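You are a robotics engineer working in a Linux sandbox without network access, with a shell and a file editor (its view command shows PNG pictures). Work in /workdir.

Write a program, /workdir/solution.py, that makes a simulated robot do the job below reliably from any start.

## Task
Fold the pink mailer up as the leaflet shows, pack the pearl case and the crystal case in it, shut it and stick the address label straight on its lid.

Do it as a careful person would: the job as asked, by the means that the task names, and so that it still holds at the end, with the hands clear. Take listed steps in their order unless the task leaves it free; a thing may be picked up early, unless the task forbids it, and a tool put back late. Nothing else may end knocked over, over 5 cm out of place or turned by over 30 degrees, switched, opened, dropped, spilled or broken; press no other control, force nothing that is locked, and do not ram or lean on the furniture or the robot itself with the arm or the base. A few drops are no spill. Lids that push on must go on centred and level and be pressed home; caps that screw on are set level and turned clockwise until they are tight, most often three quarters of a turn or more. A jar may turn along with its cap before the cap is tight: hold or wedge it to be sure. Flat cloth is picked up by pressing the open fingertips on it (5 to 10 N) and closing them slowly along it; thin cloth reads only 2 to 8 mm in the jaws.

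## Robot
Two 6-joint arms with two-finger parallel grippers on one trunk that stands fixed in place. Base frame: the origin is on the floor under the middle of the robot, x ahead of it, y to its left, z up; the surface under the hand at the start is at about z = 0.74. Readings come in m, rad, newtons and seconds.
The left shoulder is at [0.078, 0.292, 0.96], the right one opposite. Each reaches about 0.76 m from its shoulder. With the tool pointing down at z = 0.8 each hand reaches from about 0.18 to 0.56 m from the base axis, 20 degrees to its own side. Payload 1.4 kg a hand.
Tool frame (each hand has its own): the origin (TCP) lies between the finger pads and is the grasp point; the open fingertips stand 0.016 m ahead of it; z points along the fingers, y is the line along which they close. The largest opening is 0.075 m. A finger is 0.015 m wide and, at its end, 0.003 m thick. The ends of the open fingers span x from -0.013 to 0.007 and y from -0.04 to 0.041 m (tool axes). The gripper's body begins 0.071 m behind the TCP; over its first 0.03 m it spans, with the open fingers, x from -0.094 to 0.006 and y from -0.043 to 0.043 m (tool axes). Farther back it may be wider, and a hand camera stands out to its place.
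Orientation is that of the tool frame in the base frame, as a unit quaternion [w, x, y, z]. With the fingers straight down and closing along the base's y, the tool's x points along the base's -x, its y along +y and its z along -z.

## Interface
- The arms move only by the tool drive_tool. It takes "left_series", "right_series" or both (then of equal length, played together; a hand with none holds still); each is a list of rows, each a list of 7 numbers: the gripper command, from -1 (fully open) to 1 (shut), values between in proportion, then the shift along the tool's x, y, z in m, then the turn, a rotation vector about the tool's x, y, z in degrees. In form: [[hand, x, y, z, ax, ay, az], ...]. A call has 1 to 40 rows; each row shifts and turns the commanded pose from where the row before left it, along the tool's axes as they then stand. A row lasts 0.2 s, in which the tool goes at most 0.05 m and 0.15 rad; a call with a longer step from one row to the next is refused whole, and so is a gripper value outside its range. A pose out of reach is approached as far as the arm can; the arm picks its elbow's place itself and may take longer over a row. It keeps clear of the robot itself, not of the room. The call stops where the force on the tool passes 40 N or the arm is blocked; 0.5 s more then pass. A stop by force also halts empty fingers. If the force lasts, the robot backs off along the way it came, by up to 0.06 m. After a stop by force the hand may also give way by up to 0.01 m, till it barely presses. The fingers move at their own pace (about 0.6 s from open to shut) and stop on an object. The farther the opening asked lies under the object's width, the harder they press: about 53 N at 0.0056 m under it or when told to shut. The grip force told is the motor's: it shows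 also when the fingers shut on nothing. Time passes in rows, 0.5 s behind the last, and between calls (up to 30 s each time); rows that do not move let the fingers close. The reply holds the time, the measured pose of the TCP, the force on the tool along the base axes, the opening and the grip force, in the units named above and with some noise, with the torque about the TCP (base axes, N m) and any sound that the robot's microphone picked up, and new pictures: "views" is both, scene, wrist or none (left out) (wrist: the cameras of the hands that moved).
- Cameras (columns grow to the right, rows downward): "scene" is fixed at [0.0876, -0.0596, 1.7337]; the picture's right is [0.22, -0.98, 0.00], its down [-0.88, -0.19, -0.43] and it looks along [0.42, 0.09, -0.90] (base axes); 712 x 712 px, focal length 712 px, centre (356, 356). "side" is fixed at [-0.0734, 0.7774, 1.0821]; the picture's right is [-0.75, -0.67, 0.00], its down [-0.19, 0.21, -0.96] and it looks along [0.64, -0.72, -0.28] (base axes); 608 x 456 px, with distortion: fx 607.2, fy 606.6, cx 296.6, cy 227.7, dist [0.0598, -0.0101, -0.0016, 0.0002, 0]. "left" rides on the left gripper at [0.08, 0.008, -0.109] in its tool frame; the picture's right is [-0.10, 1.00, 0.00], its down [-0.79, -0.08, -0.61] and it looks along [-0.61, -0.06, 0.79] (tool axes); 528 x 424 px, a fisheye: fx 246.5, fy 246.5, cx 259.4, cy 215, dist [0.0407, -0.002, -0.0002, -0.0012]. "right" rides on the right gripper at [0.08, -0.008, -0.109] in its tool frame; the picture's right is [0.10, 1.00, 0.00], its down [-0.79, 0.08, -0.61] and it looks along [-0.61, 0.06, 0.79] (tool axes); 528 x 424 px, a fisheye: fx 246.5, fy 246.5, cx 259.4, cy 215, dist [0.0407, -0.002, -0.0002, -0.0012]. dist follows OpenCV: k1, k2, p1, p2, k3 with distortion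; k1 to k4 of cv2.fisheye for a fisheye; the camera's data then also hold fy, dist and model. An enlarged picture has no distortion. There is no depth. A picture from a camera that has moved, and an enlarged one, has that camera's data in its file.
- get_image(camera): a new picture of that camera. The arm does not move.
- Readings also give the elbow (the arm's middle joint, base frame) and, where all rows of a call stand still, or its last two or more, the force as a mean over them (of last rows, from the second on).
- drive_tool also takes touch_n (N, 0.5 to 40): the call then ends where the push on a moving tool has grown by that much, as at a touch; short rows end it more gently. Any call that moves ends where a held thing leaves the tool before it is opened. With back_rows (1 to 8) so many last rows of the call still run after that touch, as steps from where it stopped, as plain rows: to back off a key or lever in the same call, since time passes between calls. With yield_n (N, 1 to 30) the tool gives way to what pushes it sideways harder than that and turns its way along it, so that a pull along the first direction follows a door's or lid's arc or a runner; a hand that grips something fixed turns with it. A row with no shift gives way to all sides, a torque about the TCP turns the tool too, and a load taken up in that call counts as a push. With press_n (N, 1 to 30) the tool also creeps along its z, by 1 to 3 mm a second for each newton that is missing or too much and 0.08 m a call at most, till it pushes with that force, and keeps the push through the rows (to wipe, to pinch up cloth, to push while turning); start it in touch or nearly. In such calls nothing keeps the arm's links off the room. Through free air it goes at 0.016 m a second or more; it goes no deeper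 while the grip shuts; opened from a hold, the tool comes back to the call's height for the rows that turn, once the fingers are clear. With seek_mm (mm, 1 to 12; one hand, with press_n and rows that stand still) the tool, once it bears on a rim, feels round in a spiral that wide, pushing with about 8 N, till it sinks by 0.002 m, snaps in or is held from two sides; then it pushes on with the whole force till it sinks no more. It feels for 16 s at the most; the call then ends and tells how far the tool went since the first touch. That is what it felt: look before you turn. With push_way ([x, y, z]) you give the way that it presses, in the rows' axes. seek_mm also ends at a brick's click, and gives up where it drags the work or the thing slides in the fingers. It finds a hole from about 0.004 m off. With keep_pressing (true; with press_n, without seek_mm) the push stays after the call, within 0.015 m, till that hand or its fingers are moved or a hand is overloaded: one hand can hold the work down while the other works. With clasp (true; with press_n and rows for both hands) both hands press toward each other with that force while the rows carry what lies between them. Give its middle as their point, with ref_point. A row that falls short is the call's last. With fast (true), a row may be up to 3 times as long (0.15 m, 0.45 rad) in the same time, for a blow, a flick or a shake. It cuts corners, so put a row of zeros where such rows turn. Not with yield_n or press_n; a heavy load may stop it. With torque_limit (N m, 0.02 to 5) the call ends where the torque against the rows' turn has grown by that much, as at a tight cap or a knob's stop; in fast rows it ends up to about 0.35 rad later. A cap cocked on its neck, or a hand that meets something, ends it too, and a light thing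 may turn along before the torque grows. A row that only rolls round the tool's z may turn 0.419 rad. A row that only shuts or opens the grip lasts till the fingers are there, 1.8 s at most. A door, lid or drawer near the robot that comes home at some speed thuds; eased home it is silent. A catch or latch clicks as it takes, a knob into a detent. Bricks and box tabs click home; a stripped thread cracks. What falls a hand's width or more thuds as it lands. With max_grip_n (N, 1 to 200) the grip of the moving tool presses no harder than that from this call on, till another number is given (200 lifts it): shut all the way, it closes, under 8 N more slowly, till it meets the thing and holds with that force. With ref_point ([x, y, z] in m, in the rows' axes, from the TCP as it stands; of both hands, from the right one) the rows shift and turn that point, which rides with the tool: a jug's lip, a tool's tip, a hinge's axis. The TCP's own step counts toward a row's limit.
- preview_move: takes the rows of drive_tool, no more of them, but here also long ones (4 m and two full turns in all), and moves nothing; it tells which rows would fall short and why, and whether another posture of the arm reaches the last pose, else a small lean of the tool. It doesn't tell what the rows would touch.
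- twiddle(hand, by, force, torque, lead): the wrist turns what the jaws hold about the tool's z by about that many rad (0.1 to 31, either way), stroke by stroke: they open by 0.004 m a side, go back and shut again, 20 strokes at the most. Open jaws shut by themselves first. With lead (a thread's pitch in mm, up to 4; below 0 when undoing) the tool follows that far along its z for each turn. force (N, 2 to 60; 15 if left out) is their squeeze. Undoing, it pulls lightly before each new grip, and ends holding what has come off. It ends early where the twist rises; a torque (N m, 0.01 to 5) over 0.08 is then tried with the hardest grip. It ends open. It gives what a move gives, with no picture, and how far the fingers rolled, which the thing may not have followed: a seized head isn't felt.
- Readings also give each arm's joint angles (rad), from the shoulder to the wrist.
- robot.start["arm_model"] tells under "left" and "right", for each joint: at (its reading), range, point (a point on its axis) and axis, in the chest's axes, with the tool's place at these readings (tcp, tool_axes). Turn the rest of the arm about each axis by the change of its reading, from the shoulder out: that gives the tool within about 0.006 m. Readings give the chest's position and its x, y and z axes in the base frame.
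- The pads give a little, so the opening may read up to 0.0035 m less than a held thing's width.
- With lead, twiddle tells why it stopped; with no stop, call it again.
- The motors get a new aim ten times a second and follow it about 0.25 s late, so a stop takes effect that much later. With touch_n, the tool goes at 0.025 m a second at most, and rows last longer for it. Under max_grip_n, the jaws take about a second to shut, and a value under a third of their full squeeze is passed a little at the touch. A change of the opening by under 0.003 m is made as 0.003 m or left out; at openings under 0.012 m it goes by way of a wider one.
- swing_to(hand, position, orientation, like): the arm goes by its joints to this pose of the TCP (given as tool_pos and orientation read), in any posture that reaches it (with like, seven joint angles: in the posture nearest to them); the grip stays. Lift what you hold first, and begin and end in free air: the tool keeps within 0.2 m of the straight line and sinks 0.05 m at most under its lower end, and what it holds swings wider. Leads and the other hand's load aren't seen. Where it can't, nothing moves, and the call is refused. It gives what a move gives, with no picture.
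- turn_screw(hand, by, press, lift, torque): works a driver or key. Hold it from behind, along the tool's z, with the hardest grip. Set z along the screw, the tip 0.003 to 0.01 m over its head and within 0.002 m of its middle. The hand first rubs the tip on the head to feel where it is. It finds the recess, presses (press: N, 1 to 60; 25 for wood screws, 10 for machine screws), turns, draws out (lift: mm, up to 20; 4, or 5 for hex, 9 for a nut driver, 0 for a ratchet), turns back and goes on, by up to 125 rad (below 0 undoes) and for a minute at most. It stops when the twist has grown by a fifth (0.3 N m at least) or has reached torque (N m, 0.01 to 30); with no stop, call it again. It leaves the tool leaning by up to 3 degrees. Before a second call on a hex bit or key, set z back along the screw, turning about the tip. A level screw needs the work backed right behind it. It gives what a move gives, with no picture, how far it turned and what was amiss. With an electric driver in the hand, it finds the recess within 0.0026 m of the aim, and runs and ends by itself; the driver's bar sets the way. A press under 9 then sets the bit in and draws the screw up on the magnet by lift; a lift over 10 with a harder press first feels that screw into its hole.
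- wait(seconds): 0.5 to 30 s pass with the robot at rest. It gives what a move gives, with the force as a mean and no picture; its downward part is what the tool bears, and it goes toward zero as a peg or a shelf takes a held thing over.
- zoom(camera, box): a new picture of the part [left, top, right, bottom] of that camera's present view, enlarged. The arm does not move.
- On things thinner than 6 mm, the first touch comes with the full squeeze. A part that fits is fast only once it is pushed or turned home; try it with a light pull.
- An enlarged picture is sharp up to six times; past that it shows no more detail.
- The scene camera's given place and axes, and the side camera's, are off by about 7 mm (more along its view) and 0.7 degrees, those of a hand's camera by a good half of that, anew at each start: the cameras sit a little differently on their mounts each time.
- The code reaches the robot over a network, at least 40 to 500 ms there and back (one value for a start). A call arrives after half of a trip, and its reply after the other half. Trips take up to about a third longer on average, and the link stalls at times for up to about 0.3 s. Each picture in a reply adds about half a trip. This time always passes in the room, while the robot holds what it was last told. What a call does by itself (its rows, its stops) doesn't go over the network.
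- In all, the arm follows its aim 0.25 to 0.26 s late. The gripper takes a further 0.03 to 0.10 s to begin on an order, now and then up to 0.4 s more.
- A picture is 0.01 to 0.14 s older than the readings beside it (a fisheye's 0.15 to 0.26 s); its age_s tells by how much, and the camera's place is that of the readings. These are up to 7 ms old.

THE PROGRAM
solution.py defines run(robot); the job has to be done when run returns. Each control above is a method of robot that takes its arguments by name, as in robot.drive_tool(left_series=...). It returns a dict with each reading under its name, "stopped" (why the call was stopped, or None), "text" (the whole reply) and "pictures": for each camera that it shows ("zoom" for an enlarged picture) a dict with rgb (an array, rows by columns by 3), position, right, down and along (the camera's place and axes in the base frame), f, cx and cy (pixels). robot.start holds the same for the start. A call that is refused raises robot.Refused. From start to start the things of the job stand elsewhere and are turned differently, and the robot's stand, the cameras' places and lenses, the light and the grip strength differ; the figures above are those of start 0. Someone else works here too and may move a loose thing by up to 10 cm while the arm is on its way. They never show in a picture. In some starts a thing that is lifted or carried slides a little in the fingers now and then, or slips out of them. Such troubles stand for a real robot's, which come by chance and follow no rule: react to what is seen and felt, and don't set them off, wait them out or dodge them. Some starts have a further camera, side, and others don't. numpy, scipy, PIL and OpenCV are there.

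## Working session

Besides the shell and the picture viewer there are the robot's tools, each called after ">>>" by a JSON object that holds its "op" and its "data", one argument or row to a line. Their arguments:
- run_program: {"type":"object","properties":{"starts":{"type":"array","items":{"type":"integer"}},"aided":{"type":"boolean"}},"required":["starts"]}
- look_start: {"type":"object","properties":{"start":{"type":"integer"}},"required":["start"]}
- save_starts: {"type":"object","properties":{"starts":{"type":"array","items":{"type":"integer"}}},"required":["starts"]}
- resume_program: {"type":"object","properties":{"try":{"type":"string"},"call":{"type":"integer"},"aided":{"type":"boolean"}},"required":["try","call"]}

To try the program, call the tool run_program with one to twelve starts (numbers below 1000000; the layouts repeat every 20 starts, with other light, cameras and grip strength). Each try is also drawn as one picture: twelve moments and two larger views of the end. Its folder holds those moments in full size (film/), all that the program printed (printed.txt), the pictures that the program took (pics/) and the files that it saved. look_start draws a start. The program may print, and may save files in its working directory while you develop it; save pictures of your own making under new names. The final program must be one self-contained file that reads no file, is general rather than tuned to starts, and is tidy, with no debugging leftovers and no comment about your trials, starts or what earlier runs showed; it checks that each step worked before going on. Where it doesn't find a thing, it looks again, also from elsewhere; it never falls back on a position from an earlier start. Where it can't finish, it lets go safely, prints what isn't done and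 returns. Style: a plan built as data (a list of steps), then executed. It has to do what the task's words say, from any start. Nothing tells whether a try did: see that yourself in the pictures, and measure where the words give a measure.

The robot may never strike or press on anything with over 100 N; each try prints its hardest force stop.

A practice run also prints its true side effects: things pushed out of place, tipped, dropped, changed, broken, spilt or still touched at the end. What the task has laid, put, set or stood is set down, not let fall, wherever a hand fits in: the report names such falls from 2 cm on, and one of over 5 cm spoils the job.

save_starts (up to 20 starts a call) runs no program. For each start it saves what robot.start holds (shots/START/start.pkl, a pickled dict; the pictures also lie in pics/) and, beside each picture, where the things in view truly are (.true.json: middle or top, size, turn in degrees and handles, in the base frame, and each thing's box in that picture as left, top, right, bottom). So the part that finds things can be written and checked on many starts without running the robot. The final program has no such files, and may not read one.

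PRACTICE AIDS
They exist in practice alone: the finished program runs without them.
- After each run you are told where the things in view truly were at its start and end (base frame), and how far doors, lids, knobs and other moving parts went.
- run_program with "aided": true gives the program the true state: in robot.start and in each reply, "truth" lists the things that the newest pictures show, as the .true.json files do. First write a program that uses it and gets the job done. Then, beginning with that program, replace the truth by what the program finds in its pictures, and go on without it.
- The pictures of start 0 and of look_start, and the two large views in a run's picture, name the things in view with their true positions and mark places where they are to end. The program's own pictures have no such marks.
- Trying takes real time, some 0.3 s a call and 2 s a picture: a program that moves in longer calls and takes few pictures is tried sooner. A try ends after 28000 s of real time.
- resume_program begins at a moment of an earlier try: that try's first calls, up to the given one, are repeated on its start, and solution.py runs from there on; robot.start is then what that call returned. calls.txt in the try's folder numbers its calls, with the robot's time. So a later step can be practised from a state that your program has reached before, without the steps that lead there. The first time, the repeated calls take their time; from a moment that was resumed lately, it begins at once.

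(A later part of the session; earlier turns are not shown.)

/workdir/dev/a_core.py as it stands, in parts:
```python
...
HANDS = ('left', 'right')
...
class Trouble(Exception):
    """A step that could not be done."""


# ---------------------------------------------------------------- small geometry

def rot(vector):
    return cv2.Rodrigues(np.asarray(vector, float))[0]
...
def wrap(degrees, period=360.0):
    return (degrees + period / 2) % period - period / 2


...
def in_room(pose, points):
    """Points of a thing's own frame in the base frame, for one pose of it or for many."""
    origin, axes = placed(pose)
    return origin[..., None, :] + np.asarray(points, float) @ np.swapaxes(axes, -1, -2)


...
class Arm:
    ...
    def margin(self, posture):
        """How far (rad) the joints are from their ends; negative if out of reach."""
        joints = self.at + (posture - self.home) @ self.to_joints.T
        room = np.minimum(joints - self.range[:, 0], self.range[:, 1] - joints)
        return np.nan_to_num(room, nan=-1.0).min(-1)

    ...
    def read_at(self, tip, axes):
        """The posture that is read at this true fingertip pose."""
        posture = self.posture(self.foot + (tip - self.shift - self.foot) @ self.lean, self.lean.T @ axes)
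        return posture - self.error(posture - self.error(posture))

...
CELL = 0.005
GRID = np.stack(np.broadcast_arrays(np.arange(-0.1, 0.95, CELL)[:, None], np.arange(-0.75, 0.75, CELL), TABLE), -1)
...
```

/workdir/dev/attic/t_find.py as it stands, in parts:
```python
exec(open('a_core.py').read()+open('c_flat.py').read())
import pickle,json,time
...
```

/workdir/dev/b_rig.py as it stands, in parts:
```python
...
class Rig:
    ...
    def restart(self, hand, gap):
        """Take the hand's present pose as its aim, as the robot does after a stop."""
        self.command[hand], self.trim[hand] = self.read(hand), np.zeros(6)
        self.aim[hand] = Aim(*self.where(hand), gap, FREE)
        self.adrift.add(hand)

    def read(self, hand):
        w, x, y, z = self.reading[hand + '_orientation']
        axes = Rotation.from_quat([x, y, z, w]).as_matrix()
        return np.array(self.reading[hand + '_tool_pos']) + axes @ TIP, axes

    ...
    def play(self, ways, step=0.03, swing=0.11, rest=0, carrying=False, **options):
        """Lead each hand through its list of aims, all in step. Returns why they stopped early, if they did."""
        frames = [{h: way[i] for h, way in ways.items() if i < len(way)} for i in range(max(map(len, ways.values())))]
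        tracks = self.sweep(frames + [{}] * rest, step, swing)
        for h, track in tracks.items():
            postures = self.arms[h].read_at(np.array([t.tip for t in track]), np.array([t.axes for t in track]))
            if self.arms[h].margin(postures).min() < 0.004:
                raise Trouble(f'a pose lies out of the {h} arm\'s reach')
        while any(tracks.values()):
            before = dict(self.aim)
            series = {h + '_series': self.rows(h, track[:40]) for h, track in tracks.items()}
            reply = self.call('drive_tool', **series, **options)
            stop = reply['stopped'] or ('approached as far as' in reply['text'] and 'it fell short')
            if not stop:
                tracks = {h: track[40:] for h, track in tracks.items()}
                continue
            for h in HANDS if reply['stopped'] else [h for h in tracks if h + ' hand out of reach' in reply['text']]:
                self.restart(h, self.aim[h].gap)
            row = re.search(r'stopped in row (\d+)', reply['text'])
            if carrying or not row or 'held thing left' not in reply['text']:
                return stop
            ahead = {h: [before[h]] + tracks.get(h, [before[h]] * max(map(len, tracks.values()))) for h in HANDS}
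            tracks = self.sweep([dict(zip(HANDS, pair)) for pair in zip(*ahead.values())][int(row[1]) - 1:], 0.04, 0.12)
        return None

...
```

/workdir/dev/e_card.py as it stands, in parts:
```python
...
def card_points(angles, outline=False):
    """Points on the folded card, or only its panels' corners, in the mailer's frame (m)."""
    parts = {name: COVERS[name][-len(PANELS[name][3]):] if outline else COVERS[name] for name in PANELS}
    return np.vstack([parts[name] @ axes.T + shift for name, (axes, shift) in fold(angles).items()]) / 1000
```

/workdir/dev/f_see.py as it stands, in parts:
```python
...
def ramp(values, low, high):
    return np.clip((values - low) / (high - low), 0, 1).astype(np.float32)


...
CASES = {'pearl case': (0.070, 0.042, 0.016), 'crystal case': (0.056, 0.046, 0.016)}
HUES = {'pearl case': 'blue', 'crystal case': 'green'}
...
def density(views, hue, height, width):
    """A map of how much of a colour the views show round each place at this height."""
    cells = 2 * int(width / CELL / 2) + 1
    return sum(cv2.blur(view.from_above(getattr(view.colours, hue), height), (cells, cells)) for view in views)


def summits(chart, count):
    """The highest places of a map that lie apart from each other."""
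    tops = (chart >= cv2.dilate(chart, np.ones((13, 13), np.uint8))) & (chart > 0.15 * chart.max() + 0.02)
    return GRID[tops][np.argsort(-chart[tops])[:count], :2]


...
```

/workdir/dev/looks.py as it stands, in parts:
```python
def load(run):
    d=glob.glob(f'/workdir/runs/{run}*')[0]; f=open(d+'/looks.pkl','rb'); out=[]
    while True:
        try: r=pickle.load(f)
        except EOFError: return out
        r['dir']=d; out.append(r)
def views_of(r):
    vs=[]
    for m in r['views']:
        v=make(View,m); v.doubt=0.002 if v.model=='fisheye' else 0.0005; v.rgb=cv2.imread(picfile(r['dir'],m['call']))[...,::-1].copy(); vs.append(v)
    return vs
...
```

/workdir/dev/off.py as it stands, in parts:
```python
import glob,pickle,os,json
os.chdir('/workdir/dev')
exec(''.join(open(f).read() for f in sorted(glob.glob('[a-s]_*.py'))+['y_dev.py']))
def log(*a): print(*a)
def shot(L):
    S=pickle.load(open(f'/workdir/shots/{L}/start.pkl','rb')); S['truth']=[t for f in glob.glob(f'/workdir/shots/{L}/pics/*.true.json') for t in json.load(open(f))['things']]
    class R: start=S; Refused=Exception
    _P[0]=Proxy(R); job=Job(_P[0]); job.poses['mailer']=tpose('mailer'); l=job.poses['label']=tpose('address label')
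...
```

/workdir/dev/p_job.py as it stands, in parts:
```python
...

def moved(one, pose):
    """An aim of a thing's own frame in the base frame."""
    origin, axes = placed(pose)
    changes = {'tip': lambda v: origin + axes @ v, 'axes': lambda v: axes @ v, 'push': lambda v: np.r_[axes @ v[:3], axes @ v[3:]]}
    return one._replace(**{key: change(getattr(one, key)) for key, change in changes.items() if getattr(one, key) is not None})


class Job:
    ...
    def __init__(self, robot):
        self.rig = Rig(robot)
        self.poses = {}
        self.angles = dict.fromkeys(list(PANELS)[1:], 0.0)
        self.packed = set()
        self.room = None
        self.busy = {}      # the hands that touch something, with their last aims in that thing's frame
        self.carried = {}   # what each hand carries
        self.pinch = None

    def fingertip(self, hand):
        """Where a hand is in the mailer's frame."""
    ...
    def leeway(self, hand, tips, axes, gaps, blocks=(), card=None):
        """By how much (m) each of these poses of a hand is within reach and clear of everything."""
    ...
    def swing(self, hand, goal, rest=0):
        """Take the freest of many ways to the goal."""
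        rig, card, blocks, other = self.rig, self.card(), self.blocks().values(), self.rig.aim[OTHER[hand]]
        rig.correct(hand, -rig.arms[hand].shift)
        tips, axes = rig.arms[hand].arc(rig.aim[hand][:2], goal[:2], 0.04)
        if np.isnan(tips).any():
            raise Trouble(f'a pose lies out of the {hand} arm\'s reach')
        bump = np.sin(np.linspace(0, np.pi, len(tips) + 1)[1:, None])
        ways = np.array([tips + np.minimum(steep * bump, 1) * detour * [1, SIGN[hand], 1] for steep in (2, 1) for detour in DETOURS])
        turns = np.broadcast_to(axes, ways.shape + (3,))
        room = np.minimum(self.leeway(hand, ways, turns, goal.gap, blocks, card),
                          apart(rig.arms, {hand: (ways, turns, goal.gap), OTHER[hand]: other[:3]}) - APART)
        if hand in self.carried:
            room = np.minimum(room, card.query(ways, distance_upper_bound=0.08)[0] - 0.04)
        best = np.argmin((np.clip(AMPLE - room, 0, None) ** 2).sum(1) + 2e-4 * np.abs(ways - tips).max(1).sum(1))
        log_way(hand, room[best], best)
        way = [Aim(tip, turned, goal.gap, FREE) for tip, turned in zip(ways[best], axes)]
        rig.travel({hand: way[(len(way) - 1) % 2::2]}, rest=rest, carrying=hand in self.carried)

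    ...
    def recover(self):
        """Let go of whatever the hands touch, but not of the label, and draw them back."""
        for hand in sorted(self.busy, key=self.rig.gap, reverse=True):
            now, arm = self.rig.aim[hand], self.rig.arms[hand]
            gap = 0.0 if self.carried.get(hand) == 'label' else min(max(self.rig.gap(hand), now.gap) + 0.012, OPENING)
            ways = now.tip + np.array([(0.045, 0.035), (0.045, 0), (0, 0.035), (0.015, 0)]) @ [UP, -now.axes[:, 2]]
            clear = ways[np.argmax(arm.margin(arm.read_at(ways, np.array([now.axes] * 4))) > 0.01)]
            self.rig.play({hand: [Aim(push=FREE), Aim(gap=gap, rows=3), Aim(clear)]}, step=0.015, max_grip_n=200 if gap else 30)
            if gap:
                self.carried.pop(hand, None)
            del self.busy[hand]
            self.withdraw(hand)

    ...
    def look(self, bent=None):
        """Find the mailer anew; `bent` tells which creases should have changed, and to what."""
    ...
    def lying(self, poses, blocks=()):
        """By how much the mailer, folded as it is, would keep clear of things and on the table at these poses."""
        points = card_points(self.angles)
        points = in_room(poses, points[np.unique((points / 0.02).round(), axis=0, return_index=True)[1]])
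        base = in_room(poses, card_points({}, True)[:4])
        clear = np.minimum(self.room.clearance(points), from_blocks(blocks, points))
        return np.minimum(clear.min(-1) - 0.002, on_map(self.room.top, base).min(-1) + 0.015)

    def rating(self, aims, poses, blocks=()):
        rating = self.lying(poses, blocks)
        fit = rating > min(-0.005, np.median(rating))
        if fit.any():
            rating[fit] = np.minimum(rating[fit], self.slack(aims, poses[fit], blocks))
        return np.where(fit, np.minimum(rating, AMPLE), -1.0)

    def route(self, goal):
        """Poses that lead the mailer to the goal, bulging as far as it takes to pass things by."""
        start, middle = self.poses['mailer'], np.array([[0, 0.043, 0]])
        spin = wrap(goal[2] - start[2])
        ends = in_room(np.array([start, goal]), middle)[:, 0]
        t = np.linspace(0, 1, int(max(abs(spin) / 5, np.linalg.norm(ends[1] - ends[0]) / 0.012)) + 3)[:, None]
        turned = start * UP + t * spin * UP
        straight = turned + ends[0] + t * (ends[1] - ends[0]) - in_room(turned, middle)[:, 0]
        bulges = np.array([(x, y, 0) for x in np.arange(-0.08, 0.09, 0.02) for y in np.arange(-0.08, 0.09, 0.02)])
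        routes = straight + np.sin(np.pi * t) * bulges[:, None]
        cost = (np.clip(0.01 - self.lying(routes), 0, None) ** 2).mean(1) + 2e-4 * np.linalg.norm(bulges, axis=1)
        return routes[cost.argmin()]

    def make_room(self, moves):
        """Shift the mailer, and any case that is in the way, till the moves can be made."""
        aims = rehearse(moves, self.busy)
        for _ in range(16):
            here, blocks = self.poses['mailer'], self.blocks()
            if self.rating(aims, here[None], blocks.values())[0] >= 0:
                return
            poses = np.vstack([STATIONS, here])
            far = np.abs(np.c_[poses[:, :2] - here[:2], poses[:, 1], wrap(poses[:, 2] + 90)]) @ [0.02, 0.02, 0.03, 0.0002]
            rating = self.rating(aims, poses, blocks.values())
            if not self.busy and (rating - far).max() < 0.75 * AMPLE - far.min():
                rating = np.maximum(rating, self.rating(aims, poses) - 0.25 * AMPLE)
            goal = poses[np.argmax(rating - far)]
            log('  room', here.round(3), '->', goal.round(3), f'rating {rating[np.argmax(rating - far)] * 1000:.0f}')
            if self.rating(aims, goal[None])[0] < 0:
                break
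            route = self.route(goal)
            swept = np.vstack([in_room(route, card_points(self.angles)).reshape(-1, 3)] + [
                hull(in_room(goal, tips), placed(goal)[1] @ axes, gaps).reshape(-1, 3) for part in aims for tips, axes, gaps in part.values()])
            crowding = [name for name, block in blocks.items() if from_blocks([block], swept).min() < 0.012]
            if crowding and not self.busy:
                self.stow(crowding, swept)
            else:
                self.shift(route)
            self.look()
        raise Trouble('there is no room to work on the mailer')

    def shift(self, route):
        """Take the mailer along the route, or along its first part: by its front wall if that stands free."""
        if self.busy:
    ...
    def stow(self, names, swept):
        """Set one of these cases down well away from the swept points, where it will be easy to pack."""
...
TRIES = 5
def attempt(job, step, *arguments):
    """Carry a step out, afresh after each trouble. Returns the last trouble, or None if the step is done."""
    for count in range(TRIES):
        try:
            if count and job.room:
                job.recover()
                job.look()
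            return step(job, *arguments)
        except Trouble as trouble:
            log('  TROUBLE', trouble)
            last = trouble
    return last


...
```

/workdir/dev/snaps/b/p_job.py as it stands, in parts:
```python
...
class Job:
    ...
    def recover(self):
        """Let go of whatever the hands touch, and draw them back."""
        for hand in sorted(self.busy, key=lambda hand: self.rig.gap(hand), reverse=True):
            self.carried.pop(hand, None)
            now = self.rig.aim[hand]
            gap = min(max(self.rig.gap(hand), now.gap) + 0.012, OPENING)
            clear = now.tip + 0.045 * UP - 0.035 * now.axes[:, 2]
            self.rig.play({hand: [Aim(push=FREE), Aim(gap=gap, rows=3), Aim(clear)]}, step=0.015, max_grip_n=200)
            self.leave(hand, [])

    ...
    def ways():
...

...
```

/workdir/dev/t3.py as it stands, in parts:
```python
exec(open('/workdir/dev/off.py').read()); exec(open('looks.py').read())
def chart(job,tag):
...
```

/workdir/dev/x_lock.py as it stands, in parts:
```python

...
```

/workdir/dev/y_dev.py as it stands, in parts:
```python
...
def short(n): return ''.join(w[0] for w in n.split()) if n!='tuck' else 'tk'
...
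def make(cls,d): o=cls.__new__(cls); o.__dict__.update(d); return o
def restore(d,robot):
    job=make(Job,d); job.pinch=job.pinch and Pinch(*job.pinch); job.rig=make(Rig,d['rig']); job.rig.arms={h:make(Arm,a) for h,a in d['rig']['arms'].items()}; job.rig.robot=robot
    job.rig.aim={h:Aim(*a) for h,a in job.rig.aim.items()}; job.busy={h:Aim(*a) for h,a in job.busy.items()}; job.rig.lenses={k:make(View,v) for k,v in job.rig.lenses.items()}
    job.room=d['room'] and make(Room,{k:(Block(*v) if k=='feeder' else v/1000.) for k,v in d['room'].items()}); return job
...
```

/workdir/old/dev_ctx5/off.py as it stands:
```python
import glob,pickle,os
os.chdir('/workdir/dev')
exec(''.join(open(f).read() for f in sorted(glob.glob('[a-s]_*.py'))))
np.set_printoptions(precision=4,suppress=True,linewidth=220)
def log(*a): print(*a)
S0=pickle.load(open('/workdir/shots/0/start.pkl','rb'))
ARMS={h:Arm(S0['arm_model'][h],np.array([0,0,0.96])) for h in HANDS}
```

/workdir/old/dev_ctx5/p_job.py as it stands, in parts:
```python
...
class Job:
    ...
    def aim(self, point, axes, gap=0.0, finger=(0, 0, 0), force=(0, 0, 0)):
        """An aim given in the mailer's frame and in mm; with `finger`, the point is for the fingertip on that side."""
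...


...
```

```bash
cd /workdir/dev && python3 - <<'EOF'
import sys; sys.path.insert(0,'/workdir/dev'); from ed import *
sub('a_core.py','''    """A step that could not be done."""
''','''    """A step that could not be done."""


class Cramped(Trouble):
    """A pose that an arm could not get to."""
''')
sub('b_rig.py',"""raise Trouble(f'a pose lies out of the {h} arm\\'s reach')""","""raise Cramped(f'a pose lies out of the {h} arm\\'s reach')""",
"""            stop = reply['stopped'] or ('approached as far as' in reply['text'] and 'it fell short')
            if not stop:
                tracks = {h: track[40:] for h, track in tracks.items()}
                continue
            for h in HANDS if reply['stopped'] else [h for h in tracks if h + ' hand out of reach' in reply['text']]:
                self.restart(h, self.aim[h].gap)
""","""            stop, short = reply['stopped'], [h for h in tracks if h + ' hand out of reach' in reply['text']]
            for h in HANDS if stop else short:
                self.restart(h, self.aim[h].gap)
            if short:
                raise Cramped(f'the {short[0]} arm fell short')
            if not stop:
                tracks = {h: track[40:] for h, track in tracks.items()}
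                continue
""")
sub('p_job.py',"""raise Trouble(f'a pose lies out of the {hand} arm\\'s reach')""","""raise Cramped(f'a pose lies out of the {hand} arm\\'s reach')""",
"        self.pinch = None\n","        self.pinch = None\n        self.shunned = []   # places of the mailer that have proved bad for the present step\n",
"""        points = card_points(self.angles)
        points = in_room(poses, points[np.unique((points / 0.02).round(), axis=0, return_index=True)[1]])
""","""        points = np.vstack([card_points(self.angles, True), card_points(self.angles)])
        points = in_room(poses, points[np.unique((points / 0.015).round(), axis=0, return_index=True)[1]])
""",
"""        fit = rating > min(-0.005, np.median(rating))
""","""        fit = rating > min(-0.005, np.median(rating))
        for bad in self.shunned:
            fit &= differing(poses, bad) > 0.025
""",
"""                self.stow(crowding, swept)
            else:
                self.shift(route)
            self.look()
""","""                self.stow(crowding, swept)
                self.look()
                continue
            self.shift(route)
            self.look()
            if differing(self.poses['mailer'], here) < 0.004:
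                self.shunned.append(goal)
""",
"cost = (np.clip(0.01 - self.lying(routes), 0, None) ** 2)","cost = (np.clip(0.018 - self.lying(routes), 0, None) ** 2)",
"def moved(one, pose):",'''def differing(a, b):
    """About how far (m) the mailer's rim moves between two poses."""
    return np.linalg.norm((a - b)[..., :2], axis=-1) + 0.002 * np.abs(wrap((a - b)[..., 2]))


def moved(one, pose):''',
"""    for count in range(TRIES):
        try:""","""    job.shunned = []
    for count in range(TRIES):
        try:""",
"""            last = trouble
""","""            if isinstance(trouble, Cramped) and job.room:
                job.shunned.append(job.poses['mailer'])
            last = trouble
""",
"""            now, arm = self.rig.aim[hand], self.rig.arms[hand]
""","""            now = self.rig.aim[hand]
""",
"clear = ways[np.argmax(arm.margin(arm.read_at(ways, np.array([now.axes] * 4))) > 0.01)]",
"clear = ways[np.argmax(np.minimum(self.leeway(hand, ways, np.array([now.axes] * 4), gap), 0.005))]")
sub('y_dev.py',"job=make(Job,d);","job=make(Job,d); job.shunned=[];")
EOF
grep -n "def find_case" -A48 f_see.py; sed -n 1,75p f_see.py
```

```text
377:def find_case(views, name, card):
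378-    """Where a case lies, and how well the views bear that out."""
379-    spots = summits(density(views, HUES[name], 0.011, 0.05) * ramp(density(views, 'ground', 0, 0.15), 0.3, 1), 3)
380-    fits = [fit_outline(views, lambda pose: case_edges(views, name, pose, card), OF_BLOCK, np.r_[spot, angle])
381-            for spot in spots for angle in range(0, 180, 20)]
382-    return max(fits, key=lambda fit: fit[1], default=(None, 0))
383-
384-
385-def fit_label(views, pose, height=FEEDER[2]):
386-    return fit_outline(views, lambda pose: label_edges(views, pose, height), OF_LABEL, pose)
387-
388-
389-def find_label(views):
390-    """Where the label lies on its feeder, and how well the views bear both out."""
391-    spots = summits(density(views, 'white', FEEDER[2], 0.06) * density(views, 'dark', FEEDER[2], 0.15), 5)
392-    fits = [fit_label(views, np.r_[spot, angle]) for spot in spots for angle in range(0, 180, 20)]
393-    rated = [(pose + spin * UP, share, borne_out(views, block_edges(views, feeder_pose(pose + spin * UP), FEEDER), OF_BLOCK, 0.002))
394-             for pose, share in fits for spin in (0, 180) if share > 0.4]
395-    pose, share, feeder = max(rated, key=lambda fit: fit[1] + fit[2], default=(None, 0, 0))
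396-    return pose, min(share, feeder + 0.2)


# ---------------------------------------------------------------- colours

WOOD = np.array([0.105, 0.087])


class Colours:
    """What each pixel of a view looks like, with the camera's colour cast taken out."""

    def __init__(self, rgb):
        red, green, blue = np.moveaxis(cv2.GaussianBlur(rgb.astype(np.float32), (0, 0), 0.8), -1, 0)
        self.light = (red + green + blue) / 3
        tint = np.stack([red - green, green - blue], -1) / (3 * self.light + 15)[..., None]
        table = (np.abs(tint - WOOD) < 0.04).all(-1) & (self.light > 40)
        if table.mean() > 0.02:
            tint -= np.median(tint[table], 0) - WOOD
        self.red, self.yellow = tint[..., 0], tint[..., 1]
        self.wood = ramp(self.red, 0.05, 0.08) * ramp(self.yellow, 0.035, 0.065) * ramp(self.light, 15, 35)
        self.pink = ramp(self.red, 0.045, 0.075) * (1 - ramp(self.yellow, 0.025, 0.06)) * ramp(self.light, 18, 35)
        self.ground = np.minimum(self.wood + self.pink, 1)
        self.anything = np.ones_like(self.ground)
        self.usual = np.median(self.light[table]) if table.any() else 100.0
        self.look = np.stack([np.log(self.light + 12), 4 * self.red, 6 * self.yellow], -1)

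    @cached_property
    def white(self):
        return ramp(self.light / self.usual, 1.15, 1.4) * (1 - ramp(np.hypot(self.red, self.yellow), 0.04, 0.07))

    @cached_property
    def dark(self):
        return (1 - ramp(self.light / self.usual, 0.9, 1.2)) * (1 - ramp(np.hypot(self.red, self.yellow), 0.05, 0.08))

    @cached_property
    def blue(self):
        return ramp(-self.yellow, 0.04, 0.09) * (1 - ramp(self.red, 0.0, 0.04))

    @cached_property
    def green(self):
        return ramp(-self.red, 0.04, 0.1) * ramp(self.yellow, -0.01, 0.03)


def ramp(values, low, high):
    return np.clip((values - low) / (high - low), 0, 1).astype(np.float32)


# ---------------------------------------------------------------- fitting models to edges

Edges = namedtuple('Edges', 'points along inward part')
OF_CARD, OF_BLOCK, OF_LABEL = ('pink', 'anything'), ('anything', 'ground'), ('white', 'anything')   # what lies inside and outside an edge


def border(outline, step, margin=1.5):
    """Points along a flat polygon's sides, with the directions along them and into it."""
    outline = np.array(outline, float)
    hand = np.sign(cv2.contourArea(outline.astype(np.float32), True))
    rows = []
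    for a, b in zip(outline, np.roll(outline, -1, 0)):
        length, way = np.linalg.norm(b - a), np.r_[unit(b - a), 0]
        count = int((length - 2 * margin) / step + 0.7)
        rows += [(np.r_[a, 0] + way * (length / 2 + step * (i - (count - 1) / 2)), way, hand * np.cross(UP, way)) for i in range(count)]
    return [np.array(column) for column in zip(*rows)]


def steps_across(view, edges, offsets, kind):
    """How plain a step of colour there is at each offset (px) outward of edge points, and how the offset grows as they move."""
    pixels = view.project(edges.points)
    moves = np.stack([view.project(edges.points + 1e-4 * axis) - pixels for axis in np.eye(3)], 1) / 1e-4
    tangent, inward = (np.einsum('nk,nkj->nj', way, moves) for way in (edges.along, edges.inward))
    normal = unit(np.c_[-tangent[:, 1], tangent[:, 0]])
    normal = normal[:, None] * -np.sign((inward * normal).sum(1))[:, None, None]
    lines, colours = pixels[:, None] + offsets[:, None] * normal, view.colours
    merit = np.linalg.norm(view.sample(colours.look, lines - 1.3 * normal) - view.sample(colours.look, lines + 1.3 * normal), axis=-1) / 0.12
    for name, side in zip(kind, (-2.3, 2.3)):
        merit *= view.sample(getattr(colours, name), lines + side * normal)
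```

```bash
cd /workdir/dev && sed -n 325,384p f_see.py; grep -n "HUES\|^CASES" *.py | head; cat looks.py; grep -n "pearl" /workdir/runs/067_start29/log.txt | cut -c1-200
```

```text
def borne_out(views, edges, kind, slack=0.0008):
    shares = support(views, edges, kind, slack)
    return shares.sum() / (len(shares) + 15)


def fit_outline(views, outline, kind, pose):
    """The pose near the given one at which `outline(pose)` fits the views, and the share of it that they bear out."""
    def motions(edges):
        return sliding(edges.points, pose)

    pose = pose + vote(views, outline(pose), motions, NUDGES * [1, 1, 2.5], kind)
    for reach in (0.003, 0.002, 0.001):
        pose = refine(views, outline(pose), motions, np.array([0.01, 0.01, 8]), pose, pose, reach, kind)
    return pose, borne_out(views, outline(pose), kind)


def seeming_shift(view, edges, kind, pivot):
    """How far aside from where they are expected one view shows these edges, at the pivot, and the share that it then bears out."""
    def shifted(state):
        return [edges._replace(points=pivot + (edges.points - pivot) @ rot(np.radians(state[[4, 5, 2]])).T + state[[0, 1, 3]])]

    def motions(seen):
        about_x, about_y, about_z = (turned_about(seen.points, pivot, axis) for axis in np.eye(3))
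        return np.stack(np.broadcast_arrays(X, Y, about_z, UP, about_x, about_y), 1)

    view.doubt, state = 0.0, np.zeros(6)
    if borne_out([view], [edges], kind, 0.002) < 0.5:
        state[:3] = vote([view], [edges], motions, NUDGES, kind)
    for reach in (0.004, 0.003, 0.002, 0.0012):
        state = refine([view], shifted(state), motions, np.array([0.003, 0.003, 1.0, 0.0004, 0.5, 0.5]), state, 0 * state, reach, kind)
    return np.r_[state[:2], 0], borne_out([view], shifted(state), kind)


def density(views, hue, height, width):
    """A map of how much of a colour the views show round each place at this height."""
    cells = 2 * int(width / CELL / 2) + 1
    return sum(cv2.blur(view.from_above(getattr(view.colours, hue), height), (cells, cells)) for view in views)


def summits(chart, count):
    """The highest places of a map that lie apart from each other."""
    tops = (chart >= cv2.dilate(chart, np.ones((13, 13), np.uint8))) & (chart > 0.15 * chart.max() + 0.02)
    return GRID[tops][np.argsort(-chart[tops])[:count], :2]


def case_edges(views, name, pose, card):
    """For each view, as much of a case's outline as the card in this state leaves to be seen."""
    outlines, panels = block_edges(views, pose, CASES[name], CARD / 2), folded(card)
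    shown = [unhidden(view, *panels, 1000 * edges.points, 0) for view, edges in zip(views, outlines)]
    return [Edges(*(column[free] for column in edges)) for edges, free in zip(outlines, shown)]


def find_case(views, name, card):
    """Where a case lies, and how well the views bear that out."""
    spots = summits(density(views, HUES[name], 0.011, 0.05) * ramp(density(views, 'ground', 0, 0.15), 0.3, 1), 3)
    fits = [fit_outline(views, lambda pose: case_edges(views, name, pose, card), OF_BLOCK, np.r_[spot, angle])
            for spot in spots for angle in range(0, 180, 20)]
    return max(fits, key=lambda fit: fit[1], default=(None, 0))


f_see.py:292:CASES = {'pearl case': (0.070, 0.042, 0.016), 'crystal case': (0.056, 0.046, 0.016)}
f_see.py:293:HUES = {'pearl case': 'blue', 'crystal case': 'green'}
f_see.py:379:    spots = summits(density(views, HUES[name], 0.011, 0.05) * ramp(density(views, 'ground', 0, 0.15), 0.3, 1), 3)
def load(run):
    d=glob.glob(f'/workdir/runs/{run}*')[0]; f=open(d+'/looks.pkl','rb'); out=[]
    while True:
        try: r=pickle.load(f)
        except EOFError: return out
        r['dir']=d; out.append(r)
def views_of(r):
    vs=[]
    for m in r['views']:
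        v=make(View,m); v.doubt=0.002 if v.model=='fisheye' else 0.0005; v.rgb=cv2.imread(picfile(r['dir'],m['call']))[...,::-1].copy(); vs.append(v)
    return vs
def tile(ims,cols,size=None,name='m'):
    if size: ims=[cv2.resize(i,None,fx=size/i.shape[1],fy=size/i.shape[1],interpolation=cv2.INTER_AREA) for i in ims]
    W=max(i.shape[1] for i in ims); rows=[]
    for k in range(0,len(ims),cols):
        r=ims[k:k+cols]; R=np.zeros((max(i.shape[0] for i in r),W*cols,3),np.uint8)
        for j,i in enumerate(r): R[:i.shape[0],j*W:j*W+i.shape[1]]=i
        rows.append(R)
    cv2.imwrite(f'/workdir/view/{name}.png',np.vstack(rows)[...,::-1])
_PF={}
def picfile(d,call):
    if d not in _PF:
        calls=[int(l.split()[0]) for l in open(d+'/calls.txt') if l.split()[-1] in('get_image','zoom')]
        fs=sorted((f for f in glob.glob(d+'/pics/*.png') if not os.path.basename(f).startswith('000')),key=lambda f:int(os.path.basename(f).split('_')[0]))
        _PF[d]=dict(zip(calls[::-1],fs[::-1]))
    return _PF[d][call]
def draw(vs,edges,kind=OF_CARD):
    ims=[]
    for v,e in zip(vs,edges):
        im=v.rgb.copy()
        if len(e.part):
            p=v.project(e.points); m,_=steps_across(v,e,np.linspace(-1,1,3)*0.0008*v.scale(e.points),kind)
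            for q,g in zip(p,m.max(1)): cv2.circle(im,tuple(((q-0.5)*4).astype(int).tolist()),4,(0,255,0) if g>1.2 else (0,0,255),-1,cv2.LINE_AA,2)
        ims.append(im)
    return ims
9:[61]   at pearl n12 e-2,-4,0.0 q0.94
256:[514] === step 16 pack the pearl case cpu 68
257:[519]   at pearl n4 e-2,-4,-0.3 q0.85
258:[519]   pack pearl case 0 None
259:[524]   at pearl n4 e-2,-4,0.2 q0.85
260:[524]   stow pearl case [ 0.254  0.304 44.236] Grip(hand='left', body=0, lean=-15, width=np.float64(42.0)) [ 0.275  0.325 80.   ]
270:[551]   at pearl n4 e118,-278,-83.2 q0.82
```

```bash
cd /workdir/dev && cat > t9.py <<'EOF'
exec(open('off.py').read()); exec(open('looks.py').read())
for run in sorted(glob.glob('/workdir/runs/06[67]*')):
  if not os.path.exists(run+'/looks.pkl'): continue
  for r in load(os.path.basename(run)):
    if r['kind']=='locate' and r['name']=='pearl case' and 'crystal case' in r['truth']:
        vs=views_of(r); D={h:density(vs,h,0.011,0.05)/len(vs) for h in('blue','green')}; out=[]
        for n in CASES:
            c=np.array(r['truth'][n]['centre']); i,j=np.round((c[:2]-GRID[0,0,:2])/CELL).astype(int)
            out.append(f"{n[:5]} b{D['blue'][i-2:i+3,j-2:j+3].max():.3f} g{D['green'][i-2:i+3,j-2:j+3].max():.3f}")
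        print(os.path.basename(run)[:12],r['step'],len(vs),*out)
EOF
python3 t9.py
```

```text
066_start15 16 4 pearl b0.242 g0.000 cryst b0.017 g0.230
067_start20 1 12 pearl b0.335 g0.000 cryst b0.040 g0.412
067_start23 1 12 pearl b0.295 g0.000 cryst b0.033 g0.318
067_start25 1 12 pearl b0.319 g0.000 cryst b0.030 g0.356
067_start25 7 4 pearl b0.373 g0.000 cryst b0.026 g0.380
067_start25 16 4 pearl b0.316 g0.000 cryst b0.059 g0.302
067_start25 16 4 pearl b0.240 g0.042 cryst b0.078 g0.311
067_start26 1 12 pearl b0.318 g0.000 cryst b0.021 g0.185
067_start26 16 4 pearl b0.264 g0.000 cryst b0.031 g0.404
067_start26 16 4 pearl b0.175 g0.074 cryst b0.036 g0.418
067_start27 1 12 pearl b0.166 g0.000 cryst b0.030 g0.404
067_start27 2 4 pearl b0.206 g0.000 cryst b0.038 g0.493
067_start27 2 4 pearl b0.280 g0.000 cryst b0.035 g0.499
067_start29 1 12 pearl b0.215 g0.000 cryst b0.030 g0.508
067_start29 16 4 pearl b0.091 g0.000 cryst b0.034 g0.274
067_start29 16 4 pearl b0.091 g0.000 cryst b0.034 g0.274
067_start29 16 4 pearl b0.110 g0.000 cryst b0.032 g0.283
```

```bash
cd /workdir/dev && python3 - <<'EOF'
import sys; sys.path.insert(0,'/workdir/dev'); from ed import *
sub('f_see.py',"""    spots = summits(density(views, HUES[name], 0.011, 0.05) * ramp(density(views, 'ground', 0, 0.15), 0.3, 1), 3)
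""","""    hue = sum((1 if case == name else -1) * density(views, HUES[case], 0.011, 0.05) for case in CASES)
    spots = summits(hue * ramp(density(views, 'ground', 0, 0.15), 0.3, 1), 3)
""")
EOF
./bld x_lock.py && ./dry 15
```

```text
built 124751
15 2:34,2,-90r14 3:30,0,-90r14 5:32,0,-90r14 13:36,-2,-90r14 P364,-1,35,0r 21:43,-2,-78r14 21:43,-2,-78r14 23:37,0,-90r14 42s ok
```

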